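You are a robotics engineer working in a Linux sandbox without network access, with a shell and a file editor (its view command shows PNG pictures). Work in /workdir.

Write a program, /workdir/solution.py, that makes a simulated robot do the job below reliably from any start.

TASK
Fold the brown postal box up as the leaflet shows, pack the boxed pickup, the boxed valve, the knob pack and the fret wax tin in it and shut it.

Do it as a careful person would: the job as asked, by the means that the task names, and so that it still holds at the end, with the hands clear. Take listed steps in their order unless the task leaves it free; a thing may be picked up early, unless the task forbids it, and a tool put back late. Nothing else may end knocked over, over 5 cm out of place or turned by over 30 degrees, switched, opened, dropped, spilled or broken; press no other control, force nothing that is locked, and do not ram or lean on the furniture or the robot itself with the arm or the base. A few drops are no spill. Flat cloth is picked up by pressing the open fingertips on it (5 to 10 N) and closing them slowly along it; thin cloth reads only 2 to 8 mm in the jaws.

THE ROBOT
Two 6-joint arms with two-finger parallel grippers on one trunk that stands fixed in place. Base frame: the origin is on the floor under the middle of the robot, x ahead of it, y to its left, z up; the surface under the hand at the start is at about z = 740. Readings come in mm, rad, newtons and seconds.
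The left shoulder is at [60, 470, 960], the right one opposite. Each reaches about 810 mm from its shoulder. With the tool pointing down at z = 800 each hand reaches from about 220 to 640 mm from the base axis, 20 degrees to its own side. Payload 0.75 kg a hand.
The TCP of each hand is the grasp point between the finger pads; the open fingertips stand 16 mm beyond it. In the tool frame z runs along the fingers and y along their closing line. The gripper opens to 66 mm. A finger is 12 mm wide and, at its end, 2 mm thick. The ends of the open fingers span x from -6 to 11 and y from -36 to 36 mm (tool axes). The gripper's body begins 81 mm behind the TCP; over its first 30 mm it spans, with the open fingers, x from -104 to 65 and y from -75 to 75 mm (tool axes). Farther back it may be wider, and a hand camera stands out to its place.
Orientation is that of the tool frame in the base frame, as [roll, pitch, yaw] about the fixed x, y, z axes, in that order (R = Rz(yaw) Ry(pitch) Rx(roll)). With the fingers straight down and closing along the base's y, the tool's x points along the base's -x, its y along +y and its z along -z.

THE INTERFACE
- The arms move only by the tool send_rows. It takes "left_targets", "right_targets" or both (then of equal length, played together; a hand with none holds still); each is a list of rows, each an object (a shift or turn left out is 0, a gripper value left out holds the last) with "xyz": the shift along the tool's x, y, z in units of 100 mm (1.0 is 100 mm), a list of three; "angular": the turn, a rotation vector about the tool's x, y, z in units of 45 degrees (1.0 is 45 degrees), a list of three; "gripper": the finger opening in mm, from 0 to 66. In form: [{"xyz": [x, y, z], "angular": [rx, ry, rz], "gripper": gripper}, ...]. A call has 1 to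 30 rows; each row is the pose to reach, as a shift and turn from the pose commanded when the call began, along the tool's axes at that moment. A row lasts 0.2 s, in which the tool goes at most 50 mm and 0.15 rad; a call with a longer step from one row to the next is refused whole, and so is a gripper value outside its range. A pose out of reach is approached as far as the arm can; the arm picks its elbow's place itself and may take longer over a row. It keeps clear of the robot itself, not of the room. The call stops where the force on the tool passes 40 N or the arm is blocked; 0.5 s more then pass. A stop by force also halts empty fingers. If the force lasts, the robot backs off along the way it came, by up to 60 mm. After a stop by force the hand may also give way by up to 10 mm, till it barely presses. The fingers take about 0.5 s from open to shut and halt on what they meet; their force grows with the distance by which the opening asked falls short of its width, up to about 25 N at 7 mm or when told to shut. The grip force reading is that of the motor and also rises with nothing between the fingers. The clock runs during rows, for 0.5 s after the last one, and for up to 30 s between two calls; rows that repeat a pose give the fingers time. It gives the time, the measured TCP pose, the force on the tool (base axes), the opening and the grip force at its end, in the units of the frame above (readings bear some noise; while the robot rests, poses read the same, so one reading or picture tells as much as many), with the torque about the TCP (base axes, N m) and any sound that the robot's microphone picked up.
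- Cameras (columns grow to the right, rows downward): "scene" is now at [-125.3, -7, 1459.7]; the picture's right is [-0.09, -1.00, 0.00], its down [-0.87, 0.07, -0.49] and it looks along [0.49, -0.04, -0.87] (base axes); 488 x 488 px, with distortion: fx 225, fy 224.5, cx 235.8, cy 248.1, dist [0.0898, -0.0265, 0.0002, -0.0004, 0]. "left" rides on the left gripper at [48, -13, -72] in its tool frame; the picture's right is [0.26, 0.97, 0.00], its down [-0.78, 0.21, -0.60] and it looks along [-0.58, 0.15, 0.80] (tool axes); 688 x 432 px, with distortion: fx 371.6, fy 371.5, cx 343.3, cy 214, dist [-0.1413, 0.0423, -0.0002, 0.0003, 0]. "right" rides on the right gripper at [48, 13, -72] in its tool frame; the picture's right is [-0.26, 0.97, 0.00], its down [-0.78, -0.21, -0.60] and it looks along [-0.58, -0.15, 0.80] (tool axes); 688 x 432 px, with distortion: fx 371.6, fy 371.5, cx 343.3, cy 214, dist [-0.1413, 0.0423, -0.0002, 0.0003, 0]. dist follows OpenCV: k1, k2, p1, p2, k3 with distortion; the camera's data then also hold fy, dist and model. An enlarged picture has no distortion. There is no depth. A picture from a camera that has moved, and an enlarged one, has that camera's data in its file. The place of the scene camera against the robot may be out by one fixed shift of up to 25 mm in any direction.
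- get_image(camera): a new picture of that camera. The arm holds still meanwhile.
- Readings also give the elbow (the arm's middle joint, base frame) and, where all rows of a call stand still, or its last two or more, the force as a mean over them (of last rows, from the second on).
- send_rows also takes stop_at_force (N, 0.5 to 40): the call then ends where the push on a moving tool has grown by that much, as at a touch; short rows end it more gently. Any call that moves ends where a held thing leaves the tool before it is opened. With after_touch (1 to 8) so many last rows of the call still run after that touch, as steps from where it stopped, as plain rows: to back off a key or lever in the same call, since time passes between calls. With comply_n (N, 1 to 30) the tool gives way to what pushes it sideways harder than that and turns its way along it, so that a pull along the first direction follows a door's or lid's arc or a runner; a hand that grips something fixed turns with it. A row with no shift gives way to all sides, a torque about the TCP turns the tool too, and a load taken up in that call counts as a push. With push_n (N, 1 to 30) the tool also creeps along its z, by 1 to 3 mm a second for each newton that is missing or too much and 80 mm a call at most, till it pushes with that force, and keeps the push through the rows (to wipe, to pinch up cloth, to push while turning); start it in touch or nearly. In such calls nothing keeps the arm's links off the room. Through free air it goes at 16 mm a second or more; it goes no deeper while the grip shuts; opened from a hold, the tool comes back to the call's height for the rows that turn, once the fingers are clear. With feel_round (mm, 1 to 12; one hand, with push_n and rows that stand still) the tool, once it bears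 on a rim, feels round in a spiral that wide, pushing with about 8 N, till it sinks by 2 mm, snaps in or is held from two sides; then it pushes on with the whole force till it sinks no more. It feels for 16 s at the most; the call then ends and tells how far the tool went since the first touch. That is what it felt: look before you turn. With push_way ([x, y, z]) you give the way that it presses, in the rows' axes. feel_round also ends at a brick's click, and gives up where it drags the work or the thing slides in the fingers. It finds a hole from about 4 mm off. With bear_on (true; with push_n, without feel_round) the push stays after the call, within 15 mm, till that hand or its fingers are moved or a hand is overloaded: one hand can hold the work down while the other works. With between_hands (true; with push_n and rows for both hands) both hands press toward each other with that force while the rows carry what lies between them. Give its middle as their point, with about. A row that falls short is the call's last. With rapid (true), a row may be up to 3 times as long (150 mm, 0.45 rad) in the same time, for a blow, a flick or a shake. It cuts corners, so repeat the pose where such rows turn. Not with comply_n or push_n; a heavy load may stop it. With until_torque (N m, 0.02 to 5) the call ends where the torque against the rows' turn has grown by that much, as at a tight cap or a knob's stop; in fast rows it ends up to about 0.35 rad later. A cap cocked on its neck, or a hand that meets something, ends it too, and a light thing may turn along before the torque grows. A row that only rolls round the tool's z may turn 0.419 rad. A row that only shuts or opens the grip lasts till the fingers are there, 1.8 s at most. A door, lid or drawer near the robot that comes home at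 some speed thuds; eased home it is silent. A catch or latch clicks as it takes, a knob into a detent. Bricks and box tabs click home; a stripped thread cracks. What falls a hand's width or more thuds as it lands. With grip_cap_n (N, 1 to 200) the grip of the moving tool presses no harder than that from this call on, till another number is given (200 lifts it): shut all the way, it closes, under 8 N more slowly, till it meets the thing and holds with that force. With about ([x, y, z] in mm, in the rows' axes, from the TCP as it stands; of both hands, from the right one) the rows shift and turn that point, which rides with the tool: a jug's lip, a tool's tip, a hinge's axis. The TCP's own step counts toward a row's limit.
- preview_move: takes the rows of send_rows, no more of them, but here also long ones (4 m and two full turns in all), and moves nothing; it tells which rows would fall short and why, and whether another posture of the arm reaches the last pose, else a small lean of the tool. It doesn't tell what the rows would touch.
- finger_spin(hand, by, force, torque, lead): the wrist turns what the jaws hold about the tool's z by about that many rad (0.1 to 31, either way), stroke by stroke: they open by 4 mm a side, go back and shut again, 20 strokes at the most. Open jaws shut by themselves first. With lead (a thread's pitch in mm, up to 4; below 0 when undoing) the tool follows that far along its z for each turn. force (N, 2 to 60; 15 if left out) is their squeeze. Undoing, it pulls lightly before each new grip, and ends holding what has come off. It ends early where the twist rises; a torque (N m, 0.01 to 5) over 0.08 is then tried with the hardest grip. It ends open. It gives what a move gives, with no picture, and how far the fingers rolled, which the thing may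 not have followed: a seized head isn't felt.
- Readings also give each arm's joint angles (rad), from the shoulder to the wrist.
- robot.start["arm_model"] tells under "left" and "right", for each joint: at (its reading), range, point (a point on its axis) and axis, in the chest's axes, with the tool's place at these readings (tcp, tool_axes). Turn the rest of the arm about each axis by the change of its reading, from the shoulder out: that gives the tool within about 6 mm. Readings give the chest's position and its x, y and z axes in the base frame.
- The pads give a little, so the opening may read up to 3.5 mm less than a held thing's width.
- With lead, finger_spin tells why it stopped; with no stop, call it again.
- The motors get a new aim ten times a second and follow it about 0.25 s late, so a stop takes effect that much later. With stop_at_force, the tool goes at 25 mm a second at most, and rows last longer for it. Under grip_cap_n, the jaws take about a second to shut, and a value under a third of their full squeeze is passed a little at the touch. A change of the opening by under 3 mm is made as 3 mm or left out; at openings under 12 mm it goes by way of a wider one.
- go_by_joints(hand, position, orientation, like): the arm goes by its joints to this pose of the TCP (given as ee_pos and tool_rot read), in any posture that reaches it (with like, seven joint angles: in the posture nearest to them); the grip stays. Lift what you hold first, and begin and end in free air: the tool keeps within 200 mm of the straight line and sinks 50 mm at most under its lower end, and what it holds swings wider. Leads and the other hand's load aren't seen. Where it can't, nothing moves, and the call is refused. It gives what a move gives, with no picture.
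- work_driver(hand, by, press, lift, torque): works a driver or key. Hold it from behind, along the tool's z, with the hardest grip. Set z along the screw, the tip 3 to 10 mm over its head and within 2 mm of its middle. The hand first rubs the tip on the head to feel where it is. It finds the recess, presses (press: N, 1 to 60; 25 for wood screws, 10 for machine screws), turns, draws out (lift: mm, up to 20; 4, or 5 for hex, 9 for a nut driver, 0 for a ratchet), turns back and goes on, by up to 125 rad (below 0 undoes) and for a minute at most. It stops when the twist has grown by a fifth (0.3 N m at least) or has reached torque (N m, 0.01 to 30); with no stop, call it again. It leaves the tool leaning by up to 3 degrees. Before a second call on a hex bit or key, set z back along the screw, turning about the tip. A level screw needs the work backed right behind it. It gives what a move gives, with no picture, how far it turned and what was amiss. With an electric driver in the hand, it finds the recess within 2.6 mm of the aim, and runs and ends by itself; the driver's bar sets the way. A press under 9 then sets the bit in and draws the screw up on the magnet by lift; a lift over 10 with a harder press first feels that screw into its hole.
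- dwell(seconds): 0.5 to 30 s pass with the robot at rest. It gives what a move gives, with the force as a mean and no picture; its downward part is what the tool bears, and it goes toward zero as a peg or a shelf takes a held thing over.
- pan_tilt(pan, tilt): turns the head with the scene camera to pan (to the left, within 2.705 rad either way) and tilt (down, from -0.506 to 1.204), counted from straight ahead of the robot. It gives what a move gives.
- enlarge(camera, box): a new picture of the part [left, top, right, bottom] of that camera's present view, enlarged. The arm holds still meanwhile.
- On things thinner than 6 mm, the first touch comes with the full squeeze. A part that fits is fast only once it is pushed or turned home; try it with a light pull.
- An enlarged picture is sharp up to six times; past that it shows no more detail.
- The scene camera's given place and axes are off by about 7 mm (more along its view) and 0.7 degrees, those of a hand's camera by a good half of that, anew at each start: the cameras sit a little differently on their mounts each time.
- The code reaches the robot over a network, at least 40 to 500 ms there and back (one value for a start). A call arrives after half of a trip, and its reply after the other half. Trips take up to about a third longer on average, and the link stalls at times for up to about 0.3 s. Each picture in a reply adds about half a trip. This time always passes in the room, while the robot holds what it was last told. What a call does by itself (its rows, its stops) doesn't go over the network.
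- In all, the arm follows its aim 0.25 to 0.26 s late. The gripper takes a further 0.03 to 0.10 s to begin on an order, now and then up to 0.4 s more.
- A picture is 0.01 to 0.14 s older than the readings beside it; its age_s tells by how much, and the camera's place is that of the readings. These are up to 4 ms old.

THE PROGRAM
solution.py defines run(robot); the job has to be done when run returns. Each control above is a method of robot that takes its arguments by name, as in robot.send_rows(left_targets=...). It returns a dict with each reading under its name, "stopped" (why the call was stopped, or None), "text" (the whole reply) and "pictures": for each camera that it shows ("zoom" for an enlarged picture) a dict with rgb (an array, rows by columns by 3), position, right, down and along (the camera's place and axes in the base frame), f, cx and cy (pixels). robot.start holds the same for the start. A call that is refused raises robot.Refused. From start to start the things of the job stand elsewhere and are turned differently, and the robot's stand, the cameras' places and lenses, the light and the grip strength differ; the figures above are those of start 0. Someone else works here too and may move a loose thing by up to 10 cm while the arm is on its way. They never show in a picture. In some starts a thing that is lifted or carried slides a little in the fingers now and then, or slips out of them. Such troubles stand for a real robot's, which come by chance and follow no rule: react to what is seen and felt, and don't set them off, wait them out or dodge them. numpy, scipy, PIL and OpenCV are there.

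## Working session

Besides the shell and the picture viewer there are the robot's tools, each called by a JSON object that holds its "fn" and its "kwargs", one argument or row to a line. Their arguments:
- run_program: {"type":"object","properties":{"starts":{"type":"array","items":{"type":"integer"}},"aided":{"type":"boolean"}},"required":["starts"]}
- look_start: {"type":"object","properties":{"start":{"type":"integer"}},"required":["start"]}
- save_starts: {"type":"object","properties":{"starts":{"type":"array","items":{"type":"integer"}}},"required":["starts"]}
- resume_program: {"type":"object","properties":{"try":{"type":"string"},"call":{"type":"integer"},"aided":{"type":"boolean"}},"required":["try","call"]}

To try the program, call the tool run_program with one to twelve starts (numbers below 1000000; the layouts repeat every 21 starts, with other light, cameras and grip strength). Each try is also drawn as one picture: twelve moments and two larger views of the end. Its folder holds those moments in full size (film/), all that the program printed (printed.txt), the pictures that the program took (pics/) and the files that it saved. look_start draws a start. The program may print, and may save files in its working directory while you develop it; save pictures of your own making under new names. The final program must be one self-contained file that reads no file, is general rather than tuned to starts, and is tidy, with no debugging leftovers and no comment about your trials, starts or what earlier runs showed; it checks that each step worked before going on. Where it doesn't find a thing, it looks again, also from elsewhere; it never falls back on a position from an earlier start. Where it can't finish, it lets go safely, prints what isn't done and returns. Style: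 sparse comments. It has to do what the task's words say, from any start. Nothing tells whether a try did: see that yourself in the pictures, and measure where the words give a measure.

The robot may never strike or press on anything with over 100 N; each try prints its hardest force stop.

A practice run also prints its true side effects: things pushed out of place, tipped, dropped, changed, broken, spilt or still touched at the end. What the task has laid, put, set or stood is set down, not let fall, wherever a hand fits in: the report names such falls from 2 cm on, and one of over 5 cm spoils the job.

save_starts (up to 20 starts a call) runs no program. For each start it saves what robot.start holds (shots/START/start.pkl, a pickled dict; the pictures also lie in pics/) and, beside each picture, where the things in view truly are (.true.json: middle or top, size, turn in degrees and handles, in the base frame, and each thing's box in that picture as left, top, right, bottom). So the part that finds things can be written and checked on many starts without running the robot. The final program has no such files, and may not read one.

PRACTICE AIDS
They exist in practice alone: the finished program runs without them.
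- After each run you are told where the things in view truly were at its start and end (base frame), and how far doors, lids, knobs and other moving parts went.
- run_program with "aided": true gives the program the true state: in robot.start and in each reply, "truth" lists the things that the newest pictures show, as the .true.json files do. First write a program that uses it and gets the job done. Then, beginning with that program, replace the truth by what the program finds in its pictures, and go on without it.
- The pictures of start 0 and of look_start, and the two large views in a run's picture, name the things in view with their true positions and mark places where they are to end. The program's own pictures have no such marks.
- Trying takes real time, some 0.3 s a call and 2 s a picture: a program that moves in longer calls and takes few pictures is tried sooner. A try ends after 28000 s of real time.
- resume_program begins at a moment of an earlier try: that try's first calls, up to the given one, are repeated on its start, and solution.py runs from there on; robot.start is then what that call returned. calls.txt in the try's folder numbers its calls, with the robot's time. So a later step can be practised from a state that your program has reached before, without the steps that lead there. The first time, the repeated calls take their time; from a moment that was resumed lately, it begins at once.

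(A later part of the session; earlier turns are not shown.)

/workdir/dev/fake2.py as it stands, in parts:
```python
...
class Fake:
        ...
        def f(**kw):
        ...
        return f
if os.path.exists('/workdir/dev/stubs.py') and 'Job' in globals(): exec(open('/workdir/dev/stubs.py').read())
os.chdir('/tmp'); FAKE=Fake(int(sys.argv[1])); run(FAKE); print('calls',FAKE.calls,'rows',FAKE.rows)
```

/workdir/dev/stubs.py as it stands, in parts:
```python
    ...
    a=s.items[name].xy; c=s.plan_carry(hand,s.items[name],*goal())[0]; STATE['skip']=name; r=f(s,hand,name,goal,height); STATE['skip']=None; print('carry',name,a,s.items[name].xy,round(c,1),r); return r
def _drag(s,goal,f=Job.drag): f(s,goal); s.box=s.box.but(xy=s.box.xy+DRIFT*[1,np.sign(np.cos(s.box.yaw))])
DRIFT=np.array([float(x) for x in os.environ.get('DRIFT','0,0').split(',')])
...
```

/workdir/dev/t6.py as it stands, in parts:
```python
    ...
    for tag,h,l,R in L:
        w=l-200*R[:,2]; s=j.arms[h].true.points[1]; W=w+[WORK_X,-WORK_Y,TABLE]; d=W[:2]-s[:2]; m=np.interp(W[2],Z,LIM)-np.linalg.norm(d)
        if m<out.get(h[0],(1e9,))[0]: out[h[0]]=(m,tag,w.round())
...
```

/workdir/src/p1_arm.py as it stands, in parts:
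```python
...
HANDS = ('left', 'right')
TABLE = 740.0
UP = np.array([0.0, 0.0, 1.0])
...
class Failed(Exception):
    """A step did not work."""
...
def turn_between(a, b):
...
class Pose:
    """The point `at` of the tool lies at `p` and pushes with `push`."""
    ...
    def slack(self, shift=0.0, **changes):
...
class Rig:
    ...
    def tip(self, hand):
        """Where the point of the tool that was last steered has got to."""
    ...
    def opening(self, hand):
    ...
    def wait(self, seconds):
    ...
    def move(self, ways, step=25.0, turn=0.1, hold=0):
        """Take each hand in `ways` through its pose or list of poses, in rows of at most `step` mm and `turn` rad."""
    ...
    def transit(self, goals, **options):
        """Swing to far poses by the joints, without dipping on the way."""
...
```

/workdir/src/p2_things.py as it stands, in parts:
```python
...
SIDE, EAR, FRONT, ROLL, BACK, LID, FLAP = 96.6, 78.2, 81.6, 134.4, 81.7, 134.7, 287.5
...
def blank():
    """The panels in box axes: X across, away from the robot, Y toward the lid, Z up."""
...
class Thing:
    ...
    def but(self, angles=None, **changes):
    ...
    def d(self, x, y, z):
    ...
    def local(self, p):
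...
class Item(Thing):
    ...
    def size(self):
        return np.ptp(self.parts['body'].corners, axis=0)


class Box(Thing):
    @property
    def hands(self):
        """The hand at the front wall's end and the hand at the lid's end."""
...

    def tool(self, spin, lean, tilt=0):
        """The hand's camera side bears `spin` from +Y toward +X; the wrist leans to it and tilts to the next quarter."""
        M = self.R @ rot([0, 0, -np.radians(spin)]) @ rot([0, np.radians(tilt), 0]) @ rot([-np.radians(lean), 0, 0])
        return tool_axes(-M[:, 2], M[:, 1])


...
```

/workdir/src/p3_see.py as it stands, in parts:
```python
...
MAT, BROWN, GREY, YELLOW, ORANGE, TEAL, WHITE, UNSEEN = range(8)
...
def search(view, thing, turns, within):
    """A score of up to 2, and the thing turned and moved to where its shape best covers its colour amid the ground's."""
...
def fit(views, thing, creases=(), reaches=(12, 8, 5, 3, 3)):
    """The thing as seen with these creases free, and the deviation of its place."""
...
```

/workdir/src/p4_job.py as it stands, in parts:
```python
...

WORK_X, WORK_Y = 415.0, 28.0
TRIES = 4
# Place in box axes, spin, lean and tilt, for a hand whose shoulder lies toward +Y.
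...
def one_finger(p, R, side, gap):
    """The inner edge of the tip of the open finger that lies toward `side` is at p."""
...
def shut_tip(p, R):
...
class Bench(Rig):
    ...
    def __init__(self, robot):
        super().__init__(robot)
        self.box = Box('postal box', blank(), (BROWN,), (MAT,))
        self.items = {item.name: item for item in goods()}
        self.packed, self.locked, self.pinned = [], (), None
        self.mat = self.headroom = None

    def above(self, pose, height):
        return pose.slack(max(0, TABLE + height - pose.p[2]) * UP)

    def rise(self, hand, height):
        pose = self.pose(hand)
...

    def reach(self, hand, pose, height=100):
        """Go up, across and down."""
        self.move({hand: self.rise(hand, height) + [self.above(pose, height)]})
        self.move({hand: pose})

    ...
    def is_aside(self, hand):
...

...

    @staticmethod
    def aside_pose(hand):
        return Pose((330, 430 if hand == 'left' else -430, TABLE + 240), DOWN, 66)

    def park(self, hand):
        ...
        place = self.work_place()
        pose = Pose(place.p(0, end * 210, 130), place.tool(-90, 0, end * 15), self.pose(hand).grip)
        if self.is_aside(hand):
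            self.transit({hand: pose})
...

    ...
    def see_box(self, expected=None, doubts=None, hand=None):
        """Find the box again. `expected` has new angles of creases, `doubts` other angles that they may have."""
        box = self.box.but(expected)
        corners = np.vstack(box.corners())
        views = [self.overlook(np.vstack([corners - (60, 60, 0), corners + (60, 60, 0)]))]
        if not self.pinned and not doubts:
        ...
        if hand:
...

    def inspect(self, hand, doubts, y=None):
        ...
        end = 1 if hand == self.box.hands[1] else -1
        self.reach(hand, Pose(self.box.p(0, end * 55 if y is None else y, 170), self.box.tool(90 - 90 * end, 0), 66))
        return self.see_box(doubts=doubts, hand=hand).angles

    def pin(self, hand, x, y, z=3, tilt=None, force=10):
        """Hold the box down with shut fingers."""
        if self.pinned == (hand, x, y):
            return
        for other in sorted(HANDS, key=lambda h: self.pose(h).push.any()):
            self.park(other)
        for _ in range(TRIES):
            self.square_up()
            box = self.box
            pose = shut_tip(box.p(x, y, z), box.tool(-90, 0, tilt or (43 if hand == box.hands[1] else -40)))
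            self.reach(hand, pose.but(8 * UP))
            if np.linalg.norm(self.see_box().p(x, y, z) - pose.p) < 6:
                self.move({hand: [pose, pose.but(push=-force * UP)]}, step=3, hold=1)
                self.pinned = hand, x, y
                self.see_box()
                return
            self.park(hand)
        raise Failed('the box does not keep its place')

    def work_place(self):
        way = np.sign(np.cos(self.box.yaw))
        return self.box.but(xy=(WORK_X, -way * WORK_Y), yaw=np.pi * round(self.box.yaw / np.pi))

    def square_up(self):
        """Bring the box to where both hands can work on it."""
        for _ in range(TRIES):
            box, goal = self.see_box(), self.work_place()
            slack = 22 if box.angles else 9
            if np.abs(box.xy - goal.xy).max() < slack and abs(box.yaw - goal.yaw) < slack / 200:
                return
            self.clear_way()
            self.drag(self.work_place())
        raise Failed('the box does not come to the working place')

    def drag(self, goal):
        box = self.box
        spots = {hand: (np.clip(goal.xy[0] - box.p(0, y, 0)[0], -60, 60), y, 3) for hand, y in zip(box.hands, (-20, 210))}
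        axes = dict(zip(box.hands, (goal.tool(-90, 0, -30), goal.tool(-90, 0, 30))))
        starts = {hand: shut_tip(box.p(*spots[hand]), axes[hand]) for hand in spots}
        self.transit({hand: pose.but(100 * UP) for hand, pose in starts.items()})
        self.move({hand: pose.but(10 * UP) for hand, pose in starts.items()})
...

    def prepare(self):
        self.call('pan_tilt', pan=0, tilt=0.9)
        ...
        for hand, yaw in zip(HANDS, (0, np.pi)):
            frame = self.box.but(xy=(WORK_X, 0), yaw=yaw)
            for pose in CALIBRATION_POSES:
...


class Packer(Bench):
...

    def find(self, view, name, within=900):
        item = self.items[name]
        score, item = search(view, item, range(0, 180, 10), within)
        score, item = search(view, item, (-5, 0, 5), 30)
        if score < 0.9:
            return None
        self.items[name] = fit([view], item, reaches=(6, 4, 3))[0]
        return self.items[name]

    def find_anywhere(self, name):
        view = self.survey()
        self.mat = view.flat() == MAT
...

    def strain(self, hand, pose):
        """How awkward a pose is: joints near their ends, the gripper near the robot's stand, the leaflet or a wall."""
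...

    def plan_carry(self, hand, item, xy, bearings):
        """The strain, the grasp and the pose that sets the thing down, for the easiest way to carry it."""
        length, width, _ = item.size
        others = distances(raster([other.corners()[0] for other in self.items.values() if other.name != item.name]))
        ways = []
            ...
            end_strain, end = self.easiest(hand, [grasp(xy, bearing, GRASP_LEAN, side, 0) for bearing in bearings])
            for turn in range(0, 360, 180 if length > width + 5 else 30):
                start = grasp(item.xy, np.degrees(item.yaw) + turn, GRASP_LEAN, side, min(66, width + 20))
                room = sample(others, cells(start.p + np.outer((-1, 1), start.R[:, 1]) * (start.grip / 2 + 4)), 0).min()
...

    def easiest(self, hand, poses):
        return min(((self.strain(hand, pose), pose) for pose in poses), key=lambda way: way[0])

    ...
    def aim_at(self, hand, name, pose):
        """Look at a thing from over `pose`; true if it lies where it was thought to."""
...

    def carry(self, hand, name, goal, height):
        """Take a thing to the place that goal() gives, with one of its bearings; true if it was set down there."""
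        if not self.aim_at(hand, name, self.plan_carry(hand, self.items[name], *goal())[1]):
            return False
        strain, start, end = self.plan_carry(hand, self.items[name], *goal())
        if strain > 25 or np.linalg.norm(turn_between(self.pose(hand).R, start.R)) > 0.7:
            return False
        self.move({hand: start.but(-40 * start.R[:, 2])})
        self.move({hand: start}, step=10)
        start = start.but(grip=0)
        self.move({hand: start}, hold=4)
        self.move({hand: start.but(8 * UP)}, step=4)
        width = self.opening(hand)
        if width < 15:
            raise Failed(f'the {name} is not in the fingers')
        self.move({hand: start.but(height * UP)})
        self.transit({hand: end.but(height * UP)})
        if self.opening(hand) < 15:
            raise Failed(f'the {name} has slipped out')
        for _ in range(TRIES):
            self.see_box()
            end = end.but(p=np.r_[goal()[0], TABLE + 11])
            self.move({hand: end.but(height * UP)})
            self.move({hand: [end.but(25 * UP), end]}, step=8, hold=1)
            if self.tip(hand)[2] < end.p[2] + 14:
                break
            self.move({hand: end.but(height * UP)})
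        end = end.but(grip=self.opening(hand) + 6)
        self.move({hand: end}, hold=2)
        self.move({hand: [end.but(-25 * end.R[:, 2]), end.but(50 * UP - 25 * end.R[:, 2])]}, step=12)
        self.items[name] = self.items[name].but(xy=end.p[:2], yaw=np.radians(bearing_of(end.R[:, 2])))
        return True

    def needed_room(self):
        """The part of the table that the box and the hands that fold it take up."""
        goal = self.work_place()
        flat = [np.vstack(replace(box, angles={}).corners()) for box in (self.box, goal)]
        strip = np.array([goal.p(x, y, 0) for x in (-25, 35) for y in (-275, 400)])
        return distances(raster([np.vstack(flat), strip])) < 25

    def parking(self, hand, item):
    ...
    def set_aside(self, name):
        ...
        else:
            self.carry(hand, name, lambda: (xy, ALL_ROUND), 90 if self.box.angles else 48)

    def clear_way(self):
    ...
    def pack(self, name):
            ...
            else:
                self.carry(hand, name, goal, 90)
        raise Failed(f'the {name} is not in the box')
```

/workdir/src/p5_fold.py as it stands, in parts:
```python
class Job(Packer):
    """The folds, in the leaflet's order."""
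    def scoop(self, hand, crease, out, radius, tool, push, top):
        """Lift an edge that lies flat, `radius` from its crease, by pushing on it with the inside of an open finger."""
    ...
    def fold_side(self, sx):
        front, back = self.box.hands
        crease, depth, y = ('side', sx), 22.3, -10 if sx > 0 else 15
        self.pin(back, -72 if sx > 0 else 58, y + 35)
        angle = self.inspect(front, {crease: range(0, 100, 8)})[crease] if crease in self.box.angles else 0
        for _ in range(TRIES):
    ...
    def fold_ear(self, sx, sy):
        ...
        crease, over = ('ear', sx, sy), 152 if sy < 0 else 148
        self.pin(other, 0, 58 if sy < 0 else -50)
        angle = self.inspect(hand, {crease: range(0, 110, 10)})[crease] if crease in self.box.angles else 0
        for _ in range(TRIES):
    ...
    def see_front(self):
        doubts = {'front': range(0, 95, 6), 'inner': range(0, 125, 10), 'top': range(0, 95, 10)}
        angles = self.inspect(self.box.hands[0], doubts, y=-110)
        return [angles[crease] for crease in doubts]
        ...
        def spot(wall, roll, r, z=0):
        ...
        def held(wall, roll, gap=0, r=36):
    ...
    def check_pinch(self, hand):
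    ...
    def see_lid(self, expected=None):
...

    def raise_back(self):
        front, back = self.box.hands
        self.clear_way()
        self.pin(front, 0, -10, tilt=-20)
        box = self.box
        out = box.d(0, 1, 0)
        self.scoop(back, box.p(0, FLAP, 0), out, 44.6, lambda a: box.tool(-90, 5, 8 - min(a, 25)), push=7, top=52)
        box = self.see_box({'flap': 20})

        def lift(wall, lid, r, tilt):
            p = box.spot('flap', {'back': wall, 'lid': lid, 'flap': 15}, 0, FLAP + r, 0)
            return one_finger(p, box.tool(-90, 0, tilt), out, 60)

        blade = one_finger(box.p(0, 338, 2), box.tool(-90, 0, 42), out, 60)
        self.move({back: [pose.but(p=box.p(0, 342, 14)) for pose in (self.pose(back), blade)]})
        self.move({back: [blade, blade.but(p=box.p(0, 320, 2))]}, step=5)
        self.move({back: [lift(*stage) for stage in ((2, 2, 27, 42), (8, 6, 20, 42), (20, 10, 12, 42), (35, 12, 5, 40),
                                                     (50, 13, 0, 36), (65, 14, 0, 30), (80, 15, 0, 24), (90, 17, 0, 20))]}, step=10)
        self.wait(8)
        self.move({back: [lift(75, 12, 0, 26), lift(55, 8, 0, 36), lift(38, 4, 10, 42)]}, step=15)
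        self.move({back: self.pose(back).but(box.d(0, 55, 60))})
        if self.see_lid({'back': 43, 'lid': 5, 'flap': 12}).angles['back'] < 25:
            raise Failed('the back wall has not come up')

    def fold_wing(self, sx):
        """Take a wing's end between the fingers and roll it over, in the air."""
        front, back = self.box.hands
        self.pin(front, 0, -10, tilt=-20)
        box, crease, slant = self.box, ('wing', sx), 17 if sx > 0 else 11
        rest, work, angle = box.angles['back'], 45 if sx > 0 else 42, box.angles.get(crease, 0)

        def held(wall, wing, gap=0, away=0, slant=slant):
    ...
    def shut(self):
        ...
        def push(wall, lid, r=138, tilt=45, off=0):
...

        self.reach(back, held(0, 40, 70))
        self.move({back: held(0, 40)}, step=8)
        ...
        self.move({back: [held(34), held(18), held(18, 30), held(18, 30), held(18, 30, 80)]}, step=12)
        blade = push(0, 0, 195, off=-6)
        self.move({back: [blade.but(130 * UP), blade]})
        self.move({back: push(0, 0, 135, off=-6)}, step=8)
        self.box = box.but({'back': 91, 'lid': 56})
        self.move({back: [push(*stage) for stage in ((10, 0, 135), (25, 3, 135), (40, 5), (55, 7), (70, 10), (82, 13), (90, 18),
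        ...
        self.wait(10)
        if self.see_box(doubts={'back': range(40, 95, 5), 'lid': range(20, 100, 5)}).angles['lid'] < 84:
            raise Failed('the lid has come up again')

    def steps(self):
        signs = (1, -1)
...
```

View /workdir/pics/m.png

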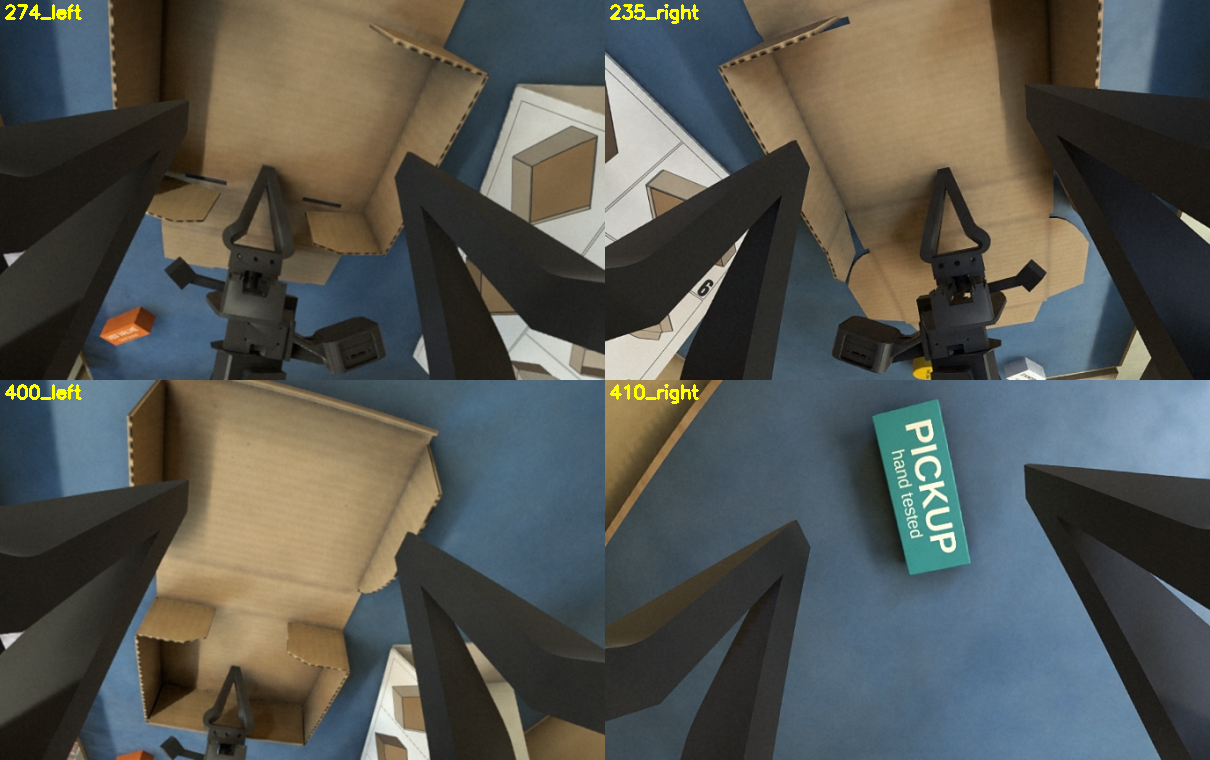

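```bash
cd /workdir/dev; python3 - <<'E'
p='/workdir/src/p4_job.py'; s=open(p).read()
def rep(a,b,n=1):
    global s
    assert s.count(a)>=1,a
    s=s.replace(a,b)
def between(a,b,new):
    global s
    i=s.index(a); j=s.index(b,i); s=s[:i]+new+s[j:]
rep("WORK_X, WORK_Y = 415.0, 28.0\n","# Where the box lies for folding its sides and for all later steps: x, and y toward its front wall's hand.\nSIDES_PLACE, TRAY_PLACE = (415.0, 28.0), (402.0, 32.0)\n")
rep("self.box = Box('postal box', blank(), (BROWN,), (MAT,))","self.box = Box('postal box', blank(), (BROWN,), (MAT, WHITE))")
rep("self.packed, self.locked, self.pinned = [], (), None","self.packed, self.locked, self.pinned, self.place = [], (), None, SIDES_PLACE")
rep('''    def above(self, pose, height):
        return''','''    def above(self, pose, height):
        if self.box.angles.get('back', 0) > 20:
            height = max(height, np.vstack(self.box.corners())[:, 2].max() + 25 - TABLE)
        return''')
rep('''        pose = Pose(place.p(0, end * 210, 130), place.tool(-90, 0, end * 15), self.pose(hand).grip)
''','''        pose = self.above(Pose(place.p(0, end * 210, 0), place.tool(-90, 0, end * 15), self.pose(hand).grip), 130)
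''')
rep('''        corners = np.vstack(box.corners())
        views''','''        shapes = [box] + [box.but({crease: angle}) for crease in doubts or () for angle in doubts[crease]]
        corners = np.vstack([corners for shape in shapes for corners in shape.corners()])
        views''')
rep("end * 55 if y is None else y, 170)","end * 85 if y is None else y, 170)")
between("    def pin(self","    def prepare",'''    def pin(self, hand, x, y, z=3, tilt=None, force=10):
        """Hold the box down with shut fingers."""
        if self.pinned == (hand, x, y):
            return
        for other in sorted(HANDS, key=lambda h: self.pose(h).push.any()):
            self.park(other)
        for _ in range(TRIES):
            self.square_up()
            box = self.box
            pose = shut_tip(box.p(x, y, z), box.tool(-90, 0, tilt or (43 if hand == box.hands[1] else -40)))
            self.reach(hand, pose.but(10 * UP - 15 * pose.R[:, 2]))
            if np.linalg.norm(self.see_box().p(x, y, z) - pose.p) < 6:
                self.move({hand: pose.but(8 * UP)}, step=10)
                self.move({hand: [pose, pose.but(push=-force * UP)]}, step=3, hold=1)
                self.pinned = hand, x, y
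                self.see_box()
                return
            self.park(hand)
        raise Failed('the box does not keep its place')

    def work_place(self):
        x, y = self.place
        return self.box.but(xy=(x, -y * np.sign(np.cos(self.box.yaw))), yaw=np.pi * round(self.box.yaw / np.pi))

    def misplacement(self):
        goal = self.work_place()
        return max(np.linalg.norm(self.box.p(0, y, 0) - goal.p(0, y, 0)) for y in (-FRONT, BACK))

    def square_up(self):
        """Bring the box to where both hands can work on it."""
        for _ in range(TRIES):
            self.see_box()
            if self.misplacement() < (20 if self.locked else 10 if self.place == SIDES_PLACE else 14):
                return
            self.clear_way()
            self.drag()
        raise Failed('the box does not come to the working place')

    def holds(self):
        """Poses to move the box by: a pinch on the finished front wall, or else a fingertip of each hand on the card."""
        box, goal = self.box, self.work_place()
        front, back = box.hands
        if self.locked:
            return {front: self.easiest(front, [Pose(box.p(x, -EAR, 36), box.tool(-90, lean, -10), 0, (2, 0, 16))
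                                                for x in (0, -45) for lean in (0, 20)])[1]}
        holds = {}
        for hand, tilt, rows in ((front, -30, (-20,)), (back, 30, (210, 160))):
            holds[hand] = self.easiest(hand, [
                shut_tip(box.p(np.clip(goal.xy[0] - box.p(0, y, 0)[0], -60, 60), y, 3), goal.tool(-90, lean, tilt))
                for y in rows for lean in (0, 20)])[1].but(push=-6 * UP)
        return holds

    def drag(self):
        holds, before = self.holds(), self.box
        loose = {hand: pose.slack(10 * UP) if pose.push.any() else pose.but(grip=44) for hand, pose in holds.items()}
        self.transit({hand: self.above(pose, 100) for hand, pose in loose.items()})
        if np.linalg.norm(self.see_box().xy - before.xy) < 10:
            self.move(loose, step=15)
            self.move({hand: [pose.slack(), pose] for hand, pose in holds.items()}, step=3, hold=4)
            for _ in range(3):
                box, goal = self.box, self.work_place()
                stages = [box.but(xy=box.xy + (goal.xy - box.xy) * t, yaw=box.yaw + (goal.yaw - box.yaw) * t)
                          for t in np.linspace(0.2, 1, 5)]
                self.move({hand: [box.carried(self.pose(hand), stage, self.locked) for stage in stages] for hand in holds},
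                          step=8, hold=1)
                self.box = goal
                self.see_box()
                if not 4 < self.misplacement() < 30:
                    break
            for hand, pose in holds.items():
                holds[hand] = box.carried(before.carried(loose[hand], box, self.locked), self.box, self.locked)
            self.move(holds, step=4, hold=2)
        self.move({hand: self.rise(hand, 100) for hand in holds})
        for hand in HANDS:
            self.park(hand)

''')
rep('''            for hand, pose in holds.items():
                holds[hand] = box.carried(before.carried(loose[hand], box, self.locked), self.box, self.locked)
            self.move(holds, step=4, hold=2)
''','''            self.move({hand: self.pose(hand).slack(grip=loose[hand].grip) for hand in holds}, hold=2)
            self.move({hand: self.pose(hand).but(8 * UP) for hand in holds}, step=4)
''')
rep("frame = self.box.but(xy=(WORK_X, 0), yaw=yaw)","frame = self.box.but(xy=(SIDES_PLACE[0], 0), yaw=yaw)")
# strain/easiest move to Bench
i=s.index("    def strain"); j=s.index("    def plan_carry"); strain=s[i:j]; s=s[:i]+s[j:]
i=s.index("    def easiest"); j=s.index("    @staticmethod\n    def hover"); easy=s[i:j]; s=s[:i]+s[j:]
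rep("    def reach(self",strain+easy+"    def reach(self")
between("    def find(self","    def find_anywhere",'''    def find(self, view, name, within=900):
        item = self.items[name]
        score, item = search(view, item, (0,) if item.is_round else range(0, 180, 10), within)
        score, item = search(view, item, (0,) if item.is_round else (-5, 0, 5), 30)
        if score < 0.9:
            return None
        item = fit([view], item, reaches=(6, 4, 3))[0]
        self.items[name] = item.but(yaw=0) if item.is_round else item
        return self.items[name]

''')
rep("180 if length > width + 5 else 30","30 if item.is_round else 180")
rep("        length, width, _ = item.size\n","")
rep("min(66, width + 20)","min(66, item.size[1] + 20)")
between("    def carry(self","    def needed_room",'''    def carry(self, hand, name, goal, height):
        """Take a thing to the place that goal() gives, with one of its bearings."""
        if not self.aim_at(hand, name, self.plan_carry(hand, self.items[name], *goal())[1]):
            return
        strain, start, end = self.plan_carry(hand, self.items[name], *goal())
        if strain > 25 or np.linalg.norm(turn_between(self.pose(hand).R, start.R)) > 0.7:
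            return
        self.move({hand: start.but(-40 * start.R[:, 2])})
        self.move({hand: start}, step=10)
        start = start.but(grip=0)
        self.move({hand: start}, hold=4)
        try:
            self.move({hand: start.but(8 * UP)}, step=4)
            for _ in range(TRIES):
                self.bring(hand, end, height)
                self.see_box()
                end = end.but(p=np.r_[goal()[0], end.p[2]])
                if self.lower(hand, end, height):
                    break
            else:
                raise Failed(f'the {name} finds no room')
        except Failed:
            if self.opening(hand) > 15:
                self.bring(hand, start, height)
                self.lower(hand, start, height)
                self.let_go(hand)
            raise
        self.let_go(hand)
        self.items[name] = self.items[name].but(xy=end.p[:2])

    def bring(self, hand, pose, height):
        self.move({hand: self.above(self.pose(hand), height)})
        self.transit({hand: self.above(pose, height)})
        if self.opening(hand) < 15:
            raise Failed('the thing is not in the fingers')

    def lower(self, hand, pose, height):
        """True if the held thing has got all the way down."""
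        self.move({hand: self.above(pose, height)})
        self.move({hand: [pose.but(25 * UP), pose.but(2 * UP)]}, step=8, hold=1)
        return self.tip(hand)[2] < pose.p[2] + 16

    def let_go(self, hand):
        pose = self.pose(hand).but(grip=self.opening(hand) + 6)
        self.move({hand: pose}, hold=2)
        self.move({hand: [pose.but(-25 * pose.R[:, 2]), pose.but(50 * UP - 25 * pose.R[:, 2])]}, step=12)

''')
rep("90 if self.box.angles else 48","100 if self.box.angles else 57"); rep("self.carry(hand, name, goal, 90)","self.carry(hand, name, goal, 100)")
open(p,'w').write(s)

p='/workdir/src/p2_things.py'; s=open(p).read()
rep('''        return np.ptp(self.parts['body'].corners, axis=0)
''','''        return np.ptp(self.parts['body'].corners, axis=0)

    @property
    def is_round(self):
        return len(self.parts['body'].outline) > 4
''')
rep('''    def tool(self, spin''','''    def carried(self, pose, other, turning):
        """The pose that is to the other box what this pose is to this one."""
        return pose.but(p=other.p(*self.local(pose.p)), R=other.R @ self.R.T @ pose.R if turning else pose.R)

    def tool(self, spin''')
open(p,'w').write(s)

p='/workdir/src/p5_fold.py'; s=open(p).read()
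rep("        self.pin(other, 0, 58 if sy < 0 else -50)\n","        self.place = TRAY_PLACE\n        self.pin(other, 0, 58 if sy < 0 else -50)\n")
rep("doubts, y=-110)","doubts, y=-130)"); rep("y=270)","y=300)")
between("    def raise_back","    def fold_wing",'''    def raise_back(self):
        front, back = self.box.hands
        if 'flap' not in self.box.angles:
            self.clear_way()
        elif self.see_lid().angles['back'] > 25:
            return
        self.pin(front, 0, -10, tilt=-20)
        box = self.box
        out = box.d(0, 1, 0)
        if box.spot('flap', {}, 0, 332, 0)[2] < TABLE + 8:
            self.scoop(back, box.p(0, FLAP, 0), out, 44.6, lambda a: box.tool(-90, 5, 8 - min(a, 25)), push=7, top=52)
            box = self.see_box({'flap': 20})

        def lift(wall, lid, r, tilt):
            p = box.spot('flap', {'back': wall, 'lid': lid, 'flap': 15}, 0, FLAP + r, 0)
            return one_finger(p, box.tool(-90, 0, tilt), out, 60)

        blade = one_finger(box.p(0, 338, 2), box.tool(-90, 0, 42), out, 60)
        self.reach(back, blade.but(box.d(0, 4, 12)), 40)
        self.move({back: [blade, blade.but(p=box.p(0, 320, 2))]}, step=5)
        self.box = box.but({'back': 43, 'lid': 5})
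        self.move({back: [lift(*stage) for stage in ((2, 2, 27, 42), (8, 6, 20, 42), (20, 10, 12, 42), (35, 12, 5, 40),
                                                     (50, 13, 0, 36), (65, 14, 0, 30), (80, 15, 0, 24), (90, 17, 0, 20))]}, step=10)
        self.wait(8)
        self.move({back: [lift(75, 12, 0, 26), lift(55, 8, 0, 36), lift(38, 4, 10, 42)]}, step=15)
        self.move({back: self.pose(back).but(box.d(0, 55, 60))})
        if self.see_lid().angles['back'] < 25:
            raise Failed('the back wall has not come up')

''')
between("        self.reach(back, held(0, 40, 70))","        blade = push(0, 0, 195",'''        if box.angles['back'] < 10:
            self.reach(back, held(0, 40, 70))
            self.move({back: held(0, 40)}, step=8)
            self.move({back: held(0)}, hold=4)
            self.check_pinch(back)
            self.move({back: [held(wall) for wall in (12, 25, 37, 48)]}, step=12, hold=6)
            self.box = box.but({'back': 18})
            self.move({back: [held(34), held(18), held(18, 30), held(18, 30), held(18, 30, 80)]}, step=12)
''')
rep("        self.move({back: [blade.but(130 * UP), blade]})\n","        self.reach(back, blade, 136)\n")
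rep("self.box = box.but({'back': 91, 'lid': 56})","self.box = box.but({'back': 55, 'lid': 25})")
between("        if self.see_box(doubts={'back': range(40","    def steps",'''        if self.lid_gap() > 8:
            raise Failed('the lid has come up again')

    def lid_gap(self):
        angles = self.see_box(doubts={'lid': range(0, 100, 5), 'back': range(0, 95, 5)}).angles
        return 180 - angles['back'] - angles['lid']

''')
rep('''        front, back = self.box.hands
        self.pin(front, -55, -78''','''        front, back = self.box.hands
        if self.box.angles['back'] > 10 and self.lid_gap() < 8:
            return
        self.pin(front, -55, -78''')
open(p,'w').write(s)
p='/workdir/dev/stubs.py'; s=open(p).read()
rep("def _drag(s,goal,f=Job.drag): f(s,goal);","def _drag(s,f=Job.drag): f(s);")
open(p,'w').write(s)
E
sed -i 's/W=w+\[WORK_X,-WORK_Y,TABLE\]/WORK_X,WORK_Y=SIDES_PLACE if k<4 else TRAY_PLACE; W=w+[WORK_X,-WORK_Y,TABLE]/' t6.py
python3 mk.py final; REC=1 python3 fake2.py 0 | sed 's/ [lr].fing-[^ ]*//g' | grep -v '|$' | cut -c1-160 | uniq | head -50; python3 t6.py | tail -18
```

```text
   carry:960 < set_aside:1024 < clear_way:1036 | l.rail-PLATE:24
   carry:962 < set_aside:1024 < clear_way:1036 | l.rail-PLATE:24
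   carry:964 < set_aside:1024 < clear_way:1036 | l.rail-PLATE:24
carry knob pack [282. 264.] [370. 440.] 7.2 None
carry fret wax tin [428. 317.] [518. 368.] 0.1 None
   reach:720 < scoop:1079 < fold_side:1107 | r.rail-PLATE:21
   scoop:1083 < fold_side:1107 | r.rail-PLATE:20
   scoop:1089 < fold_side:1107 | r.rail-PLATE:19
   fold_side:1121 | r.rail-PLATE:16
   crease_inner_wall:1204 < fold_front:1271 | HANDS l.rail-r.rail:17
   seat_front:1256 < fold_front:1274 | HANDS l.d405-r.rail:19 l.rail-e-+:4
   seat_front:1258 < fold_front:1274 | l.rail-e-+:4 HANDS l.d405-r.rail:19
   seat_front:1258 < fold_front:1274 | l.rail-e-+:4
   seat_front:1259 < fold_front:1274 | HANDS l.d405-r.rail:20 l.rail-e-+:4
   fold_wing:1328 | l.rail-flap:4
   fold_wing:1331 | l.rail-flap:5
   fold_flap:1350 | l.rail-lid:-1 l.rail-flap:-1 l.d405-lid:-1 l.d405-w+:-1 l.cam-lid:-1 l.d405-flap:-0 l.body-flap:3 l.cam-flap:-1
carry boxed pickup [ 492. -532.] [463. -18.] 1.7 None
carry boxed valve [ 292. -380.] [419.  -8.] 1.2 None
carry knob pack [370. 440.] [371.   7.] 1.7 None
carry fret wax tin [518. 368.] [372. -55.] 1.0 None
   shut:1387 | l.rail-flap:-1
   shut:1392 | HANDS
The box is folded, packed and shut.
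calls 337 rows 2872
[400.1 470.  999.7]
2 | plate 97 | l  | r scoop:1083=14 scoop:1089=15 scoop:1079=17 scoop:1086=20
3 | plate 14 | l  | r 
4 | plate 141 | l  | r 
5 | plate 23 | r 
6 | plate 23 | l  | r 
7 | plate 158 | l fold_ear:1157=32 fold_ear:1160=32
8 | plate 48 | l nudge_sides:1173=40
9 | plate 109 | l  | r crease_inner_wall:1211=21 crease_inner_wall:1204=30
10 | plate 141 | l raise_back:1303=32 | r 
11 | plate 154 | l fold_wing:1328=35 fold_wing:1324=44 fold_wing:1325=44
12 | plate 49 | l 
13 | plate 141 | l 
14 | plate 191 | r 
15 | plate 95 | r 
16 | plate 99 | l 
17 | plate 100 | l 
18 | plate 101 | l shut:1397=30 shut:1394=31 shut:1399=32 shut:1392=41 | r 
```

```bash
cd /workdir/dev; python3 mk.py 18; cat > sum.py <<'E'
"""sum.py RUN: one line per step that matters"""
import sys,glob,re
for d in sorted(glob.glob(f'/workdir/runs/{sys.argv[1]}_*')):
    L=open(d+'/log.txt').read().split('\n'); print('##',d.split('/')[-1]); k=None; out=[]; last=''
    for l in L:
        m=re.match(r'(\d+) ==== STEP (\d+)',l)
        if m or ' END ' in l:
            if k is not None and 2<=k<=13 or k==18:
                key={2:'s\\+',3:'s-',4:'e\\+-',5:'e--',6:'e-\\+',7:'e\\+\\+',8:'zz',9:'s\\+|s-|front|top',10:'back|lid',11:'w\\+',12:'w-',13:'flap|w\\+|w-',18:'back|lid|flap'}[k]
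                out.append(' '.join(re.findall(rf'(?<= )(?:{key})=\S+',last.split('|')[0]))+(f' x{sc}' if sc>1 else '')+(f' D{dr}' if dr else ''))
            if m: k=int(m[2]); sc=dr=0
        if ' SEE ' in l: last=l
        if re.search(r'  m scoop:\d+<.* r .* l |  m scoop:\d+<.* l .* r ',l): sc+=0.5
        if re.search(r'SEE drag',l): dr+=1
        if re.search('FAILED|STOPPED|REFUSED|thud',l): print('  ',k,l[:230])
    print('  ','; '.join(o for o in out if o),L[-3][:30] if len(L)>3 else '')
E
```

```text
(no output)
```

{"fn": "run_program", "kwargs": {
  "starts": [27,24,29],
  "aided": true
}}

```text
start 27: the program ran to its end; ended at 1227 s after 576 calls; force stops 0; side effects: none; picture: runs/043_start27/film.png
truly, at the start (base frame, mm): brown postal box middle [435.0, 65.0, 741.0], turned 156.0 degrees; boxed pickup middle [389.0, -360.0, 752.0], turned -29.0 degrees; brown postal box inside top [434.0, 64.0, 743.0], turned 156.0 degrees; boxed valve middle [619.0, -367.0, 753.0], turned -23.0 degrees; knob pack middle [534.0, 439.0, 751.0], turned -97.0 degrees; fret wax tin middle [316.0, 314.0, 750.0], turned 108.0 degrees; brown postal box lid middle [350.0, -129.0, 741.0], turned to 0.0 degrees (shut 90.0, open 0.0); brown postal box right lid wing middle [246.0, -87.0, 741.0], turned to 0.0 degrees (shut 90.0, open 0.0); brown postal box lid flap middle [311.0, -219.0, 741.0], turned to 0.0 degrees (shut 90.0, open 0.0); brown postal box back wall middle [391.0, -34.0, 741.0], turned to -0.0 degrees (shut 90.0, open 0.0); brown postal box left lid wing middle [452.0, -177.0, 741.0], turned to 0.0 degrees (shut 90.0, open 0.0); brown postal box right back ear middle [279.0, 16.0, 741.0], turned to 0.0 degrees (shut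 90.0, open 0.0); brown postal box left back ear middle [504.0, -83.0, 741.0], turned to 0.0 degrees (shut 90.0, open 0.0); brown postal box right front ear middle [365.0, 213.0, 741.0], turned to -0.0 degrees (shut 90.0, open 0.0); brown postal box right side middle [322.0, 114.0, 741.0], turned to 0.0 degrees (shut 90.0, open 0.0); brown postal box front wall middle [478.0, 164.0, 741.0], turned to -0.0 degrees (shut 90.0, open 0.0)
truly, at the end (base frame, mm): brown postal box middle [410.0, 33.0, 741.0], turned 180.0 degrees; fret wax tin middle [453.0, -12.0, 753.0], turned -133.0 degrees; brown postal box wall top middle [410.0, 111.0, 795.0], turned to 78.5 degrees (shut 90.0, open 0.0); brown postal box right front ear middle [343.0, 112.0, 768.0], turned to 89.6 degrees (shut 90.0, open 0.0); brown postal box front wall middle [410.0, 115.0, 768.0], turned to 89.6 degrees (shut 90.0, open 0.0); brown postal box inner wall middle [410.0, 108.0, 770.0], turned to 100.6 degrees (shut 90.0, open 0.0); brown postal box lid flap middle [410.0, 103.0, 766.0], turned to 85.2 degrees (shut 90.0, open 0.0); brown postal box right back ear middle [342.0, -45.0, 768.0], turned to 89.5 degrees (shut 90.0, open 0.0); brown postal box back wall middle [409.0, -50.0, 768.0], turned to 87.8 degrees (shut 90.0, open 0.0)
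truly, parts that move: brown postal box lid turns from 90 (shut) to 0 (open) degrees: 0 at the start, -5.5 to 94.6 on the way, 94.6 at the end; brown postal box right lid wing turns from 90 (shut) to 0 (open) degrees: 0 at the start, 0 to 142.8 on the way, 88.1 at the end; brown postal box lid flap turns from 90 (shut) to 0 (open) degrees: 0 at the start, -22.4 to 131.8 on the way, 85.2 at the end; brown postal box back wall turns from 90 (shut) to 0 (open) degrees: -0 at the start, -1.6 to 90.5 on the way, 87.8 at the end; brown postal box left lid wing turns from 90 (shut) to 0 (open) degrees: 0 at the start, 0 to 144.7 on the way, 88.1 at the end; brown postal box right back ear turns from 90 (shut) to 0 (open) degrees: 0 at the start, -38.3 to 153.8 on the way, 89.5 at the end; brown postal box left back ear turns from 90 (shut) to 0 (open) degrees: 0 at the start, -26.3 to 152.2 on the way, 87 at the end; brown postal box right front ear turns from 90 (shut) to 0 (open) degrees: -0 at the start, -38.4 to 156.5 on the way, 89.6 at the end
roll the front wall over: stopped in row 3 (left hand): the held thing left the tool; the commanded pose is now the measured one
ALL DONE

start 24: the program ran to its end; ended at 896 s after 447 calls; force stops 0; side effects: spares box front is still touched; spares box inner is still touched; picture: runs/043_start24/film.png
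truly, at the start (base frame, mm): brown postal box middle [465.0, -158.0, 741.0], turned 27.0 degrees; boxed pickup middle [532.0, -537.0, 752.0], turned -63.0 degrees; brown postal box inside top [464.0, -156.0, 743.0], turned 27.0 degrees; boxed valve middle [690.0, -369.0, 753.0], turned -19.0 degrees; knob pack middle [398.0, 325.0, 751.0], turned 23.0 degrees; fret wax tin middle [513.0, 256.0, 750.0], turned 178.0 degrees; brown postal box lid middle [369.0, 31.0, 741.0], turned to 0.0 degrees (shut 90.0, open 0.0); brown postal box left front ear middle [404.0, -309.0, 741.0], turned to -0.0 degrees (shut 90.0, open 0.0); brown postal box inner wall middle [541.0, -307.0, 741.0], turned to -0.0 degrees (shut 90.0, open 0.0); brown postal box wall top middle [528.0, -281.0, 741.0], turned to -0.0 degrees (shut 90.0, open 0.0); brown postal box front wall middle [514.0, -254.0, 741.0], turned to -0.0 degrees (shut 90.0, open 0.0); brown postal box lid flap middle [325.0, 118.0, 741.0], turned to 0.0 degrees (shut 90.0, open 0.0); brown postal box left lid wing middle [268.0, -17.0, 741.0], turned to 0.0 degrees (shut 90.0, open 0.0); brown postal box back wall middle [416.0, -61.0, 741.0], turned to -0.0 degrees (shut 90.0, open 0.0); brown postal box right lid wing middle [468.0, 85.0, 741.0], turned to 0.0 degrees (shut 90.0, open 0.0); brown postal box left back ear middle [307.0, -118.0, 741.0], turned to 0.0 degrees (shut 90.0, open 0.0)
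truly, at the end (base frame, mm): brown postal box middle [418.0, -49.0, 817.0], turned 3.0 degrees; boxed pickup middle [532.0, -537.0, 752.0], turned -63.0 degrees; brown postal box inside top [418.0, -47.0, 818.0], turned 3.0 degrees; boxed valve middle [690.0, -369.0, 753.0], turned -19.0 degrees; knob pack middle [376.0, 446.0, 751.0], turned -60.0 degrees; fret wax tin middle [571.0, 316.0, 750.0], turned 178.0 degrees; brown postal box right front ear middle [480.0, -117.0, 872.0], turned to 89.4 degrees (shut 90.0, open 0.0); brown postal box inner wall middle [412.0, -107.0, 862.0], turned to 99.5 degrees (shut 90.0, open 0.0); brown postal box front wall middle [413.0, -125.0, 859.0], turned to 88.2 degrees (shut 90.0, open 0.0); brown postal box wall top middle [407.0, -117.0, 886.0], turned to 55.7 degrees (shut 90.0, open 0.0); brown postal box right side middle [508.0, -39.0, 862.0], turned to 87.9 degrees (shut 90.0, open 0.0); brown postal box back wall middle [417.0, 57.0, 796.0], turned to 0.5 degrees (shut 90.0, open 0.0); brown postal box right back ear middle [479.0, 37.0, 841.0], turned to 88.1 degrees (shut 90.0, open 0.0); brown postal box left back ear middle [346.0, 30.0, 814.0], turned to 88.6 degrees (shut 90.0, open 0.0); brown postal box left front ear middle [347.0, -124.0, 845.0], turned to 89.5 degrees (shut 90.0, open 0.0); brown postal box lid middle [416.0, 159.0, 777.0], turned to 0.6 degrees (shut 90.0, open 0.0)
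truly, parts that move: brown postal box lid turns from 90 (shut) to 0 (open) degrees: 0 at the start, -0.2 to 0.6 on the way, 0.6 at the end; brown postal box left front ear turns from 90 (shut) to 0 (open) degrees: -0 at the start, -44.2 to 157 on the way, 89.5 at the end; brown postal box inner wall turns from 90 (shut) to 0 (open) degrees: -0 at the start, -0 to 128.4 on the way, 99.5 at the end; brown postal box wall top turns from 90 (shut) to 0 (open) degrees: -0 at the start, -0 to 78.1 on the way, 55.7 at the end; brown postal box front wall turns from 90 (shut) to 0 (open) degrees: -0 at the start, -0.1 to 90.5 on the way, 88.2 at the end; brown postal box lid flap turns from 90 (shut) to 0 (open) degrees: 0 at the start, 0 to 0.5 on the way, 0.5 at the end; brown postal box left lid wing turns from 90 (shut) to 0 (open) degrees: 0 at the start, 0 to 0.2 on the way, 0.2 at the end; brown postal box back wall turns from 90 (shut) to 0 (open) degrees: -0 at the start, -1.7 to 0.5 on the way, 0.5 at the end
roll the front wall over: stopped in row 3 (right hand): the held thing left the tool; the commanded pose is now the measured one
roll the front wall over: stopped in row 3 (right hand): the held thing left the tool; the commanded pose is now the measured one
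roll the front wall over: the tabs have not clicked home
roll the front wall over: stopped in row 2 (right hand): the held thing left the tool; the commanded pose is now the measured one
GAVE UP at 9 roll the front wall over

start 29: the program ran to its end; ended at 1157 s after 548 calls; force stops 0; side effects: none; picture: runs/043_start29/film.png
truly, at the start (base frame, mm): brown postal box middle [381.0, -117.0, 741.0], turned 23.0 degrees; boxed pickup middle [345.0, -386.0, 752.0], turned -25.0 degrees; brown postal box inside top [381.0, -116.0, 743.0], turned 23.0 degrees; boxed valve middle [643.0, -365.0, 753.0], turned 38.0 degrees; knob pack middle [697.0, 225.0, 751.0], turned 97.0 degrees; fret wax tin middle [391.0, 326.0, 750.0], turned -159.0 degrees; brown postal box lid middle [297.0, 77.0, 741.0], turned to -0.0 degrees (shut 90.0, open 0.0); brown postal box right lid wing middle [399.0, 124.0, 741.0], turned to 0.0 degrees (shut 90.0, open 0.0); brown postal box back wall middle [338.0, -18.0, 741.0], turned to -0.0 degrees (shut 90.0, open 0.0); brown postal box right back ear middle [451.0, 30.0, 741.0], turned to 0.0 degrees (shut 90.0, open 0.0); brown postal box lid flap middle [258.0, 167.0, 741.0], turned to 0.0 degrees (shut 90.0, open 0.0); brown postal box left lid wing middle [193.0, 35.0, 741.0], turned to 0.0 degrees (shut 90.0, open 0.0); brown postal box left back ear middle [226.0, -67.0, 741.0], turned to 0.0 degrees (shut 90.0, open 0.0); brown postal box left front ear middle [311.0, -265.0, 741.0], turned to -0.0 degrees (shut 90.0, open 0.0); brown postal box right side middle [494.0, -68.0, 741.0], turned to 0.0 degrees (shut 90.0, open 0.0); brown postal box front wall middle [424.0, -216.0, 741.0], turned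 to -0.0 degrees (shut 90.0, open 0.0)
truly, at the end (base frame, mm): brown postal box middle [410.0, -45.0, 741.0], turned 0.0 degrees; boxed pickup middle [345.0, -386.0, 752.0], turned -25.0 degrees; brown postal box inside top [410.0, -43.0, 743.0], turned 0.0 degrees; boxed valve middle [643.0, -365.0, 753.0], turned 38.0 degrees; knob pack middle [697.0, 225.0, 751.0], turned 97.0 degrees; fret wax tin middle [382.0, 431.0, 750.0], turned 171.0 degrees; brown postal box wall top middle [409.0, -123.0, 795.0], turned to 79.0 degrees (shut 90.0, open 0.0); brown postal box inner wall middle [409.0, -119.0, 770.0], turned to 100.1 degrees (shut 90.0, open 0.0); brown postal box front wall middle [409.0, -127.0, 768.0], turned to 89.6 degrees (shut 90.0, open 0.0); brown postal box lid flap middle [411.0, 251.0, 762.0], turned to 68.5 degrees (shut 90.0, open 0.0); brown postal box right front ear middle [477.0, -124.0, 769.0], turned to 89.6 degrees (shut 90.0, open 0.0); brown postal box left front ear middle [342.0, -123.0, 768.0], turned to 89.6 degrees (shut 90.0, open 0.0); brown postal box right side middle [507.0, -45.0, 768.0], turned to 88.7 degrees (shut 90.0, open 0.0); brown postal box left side middle [313.0, -44.0, 768.0], turned to 89.4 degrees (shut 90.0, open 0.0); brown postal box lid middle [411.0, 167.0, 741.0], turned to -0.0 degrees (shut 90.0, open 0.0); brown postal box right back ear middle [478.0, 34.0, 769.0], turned to 87.3 degrees (shut 90.0, open 0.0)
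truly, parts that move: brown postal box lid turns from 90 (shut) to 0 (open) degrees: -0 at the start, -0.2 to 6.4 on the way, -0 at the end; brown postal box right lid wing turns from 90 (shut) to 0 (open) degrees: 0 at the start, 0 to 0.6 on the way, 0.5 at the end; brown postal box back wall turns from 90 (shut) to 0 (open) degrees: -0 at the start, -1.6 to 0.2 on the way, 0 at the end; brown postal box right back ear turns from 90 (shut) to 0 (open) degrees: 0 at the start, -27.6 to 152.5 on the way, 87.3 at the end; brown postal box lid flap turns from 90 (shut) to 0 (open) degrees: 0 at the start, 0 to 127.9 on the way, 68.5 at the end; brown postal box left lid wing turns from 90 (shut) to 0 (open) degrees: 0 at the start, 0 to 0.5 on the way, 0.4 at the end; brown postal box left back ear turns from 90 (shut) to 0 (open) degrees: 0 at the start, -41.7 to 152.7 on the way, 86.7 at the end; brown postal box left front ear turns from 90 (shut) to 0 (open) degrees: -0 at the start, -41.7 to 156.2 on the way, 89.6 at the end
roll the front wall over: stopped in row 3 (right hand): the held thing left the tool; the commanded pose is now the measured one
roll the front wall over: stopped in row 3 (right hand): the held thing left the tool; the commanded pose is now the measured one
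raise the back wall: the edge slips off the finger
raise the back wall: the edge slips off the finger
raise the back wall: the edge slips off the finger
raise the back wall: the edge slips off the finger
GAVE UP at 10 raise the back wall
```

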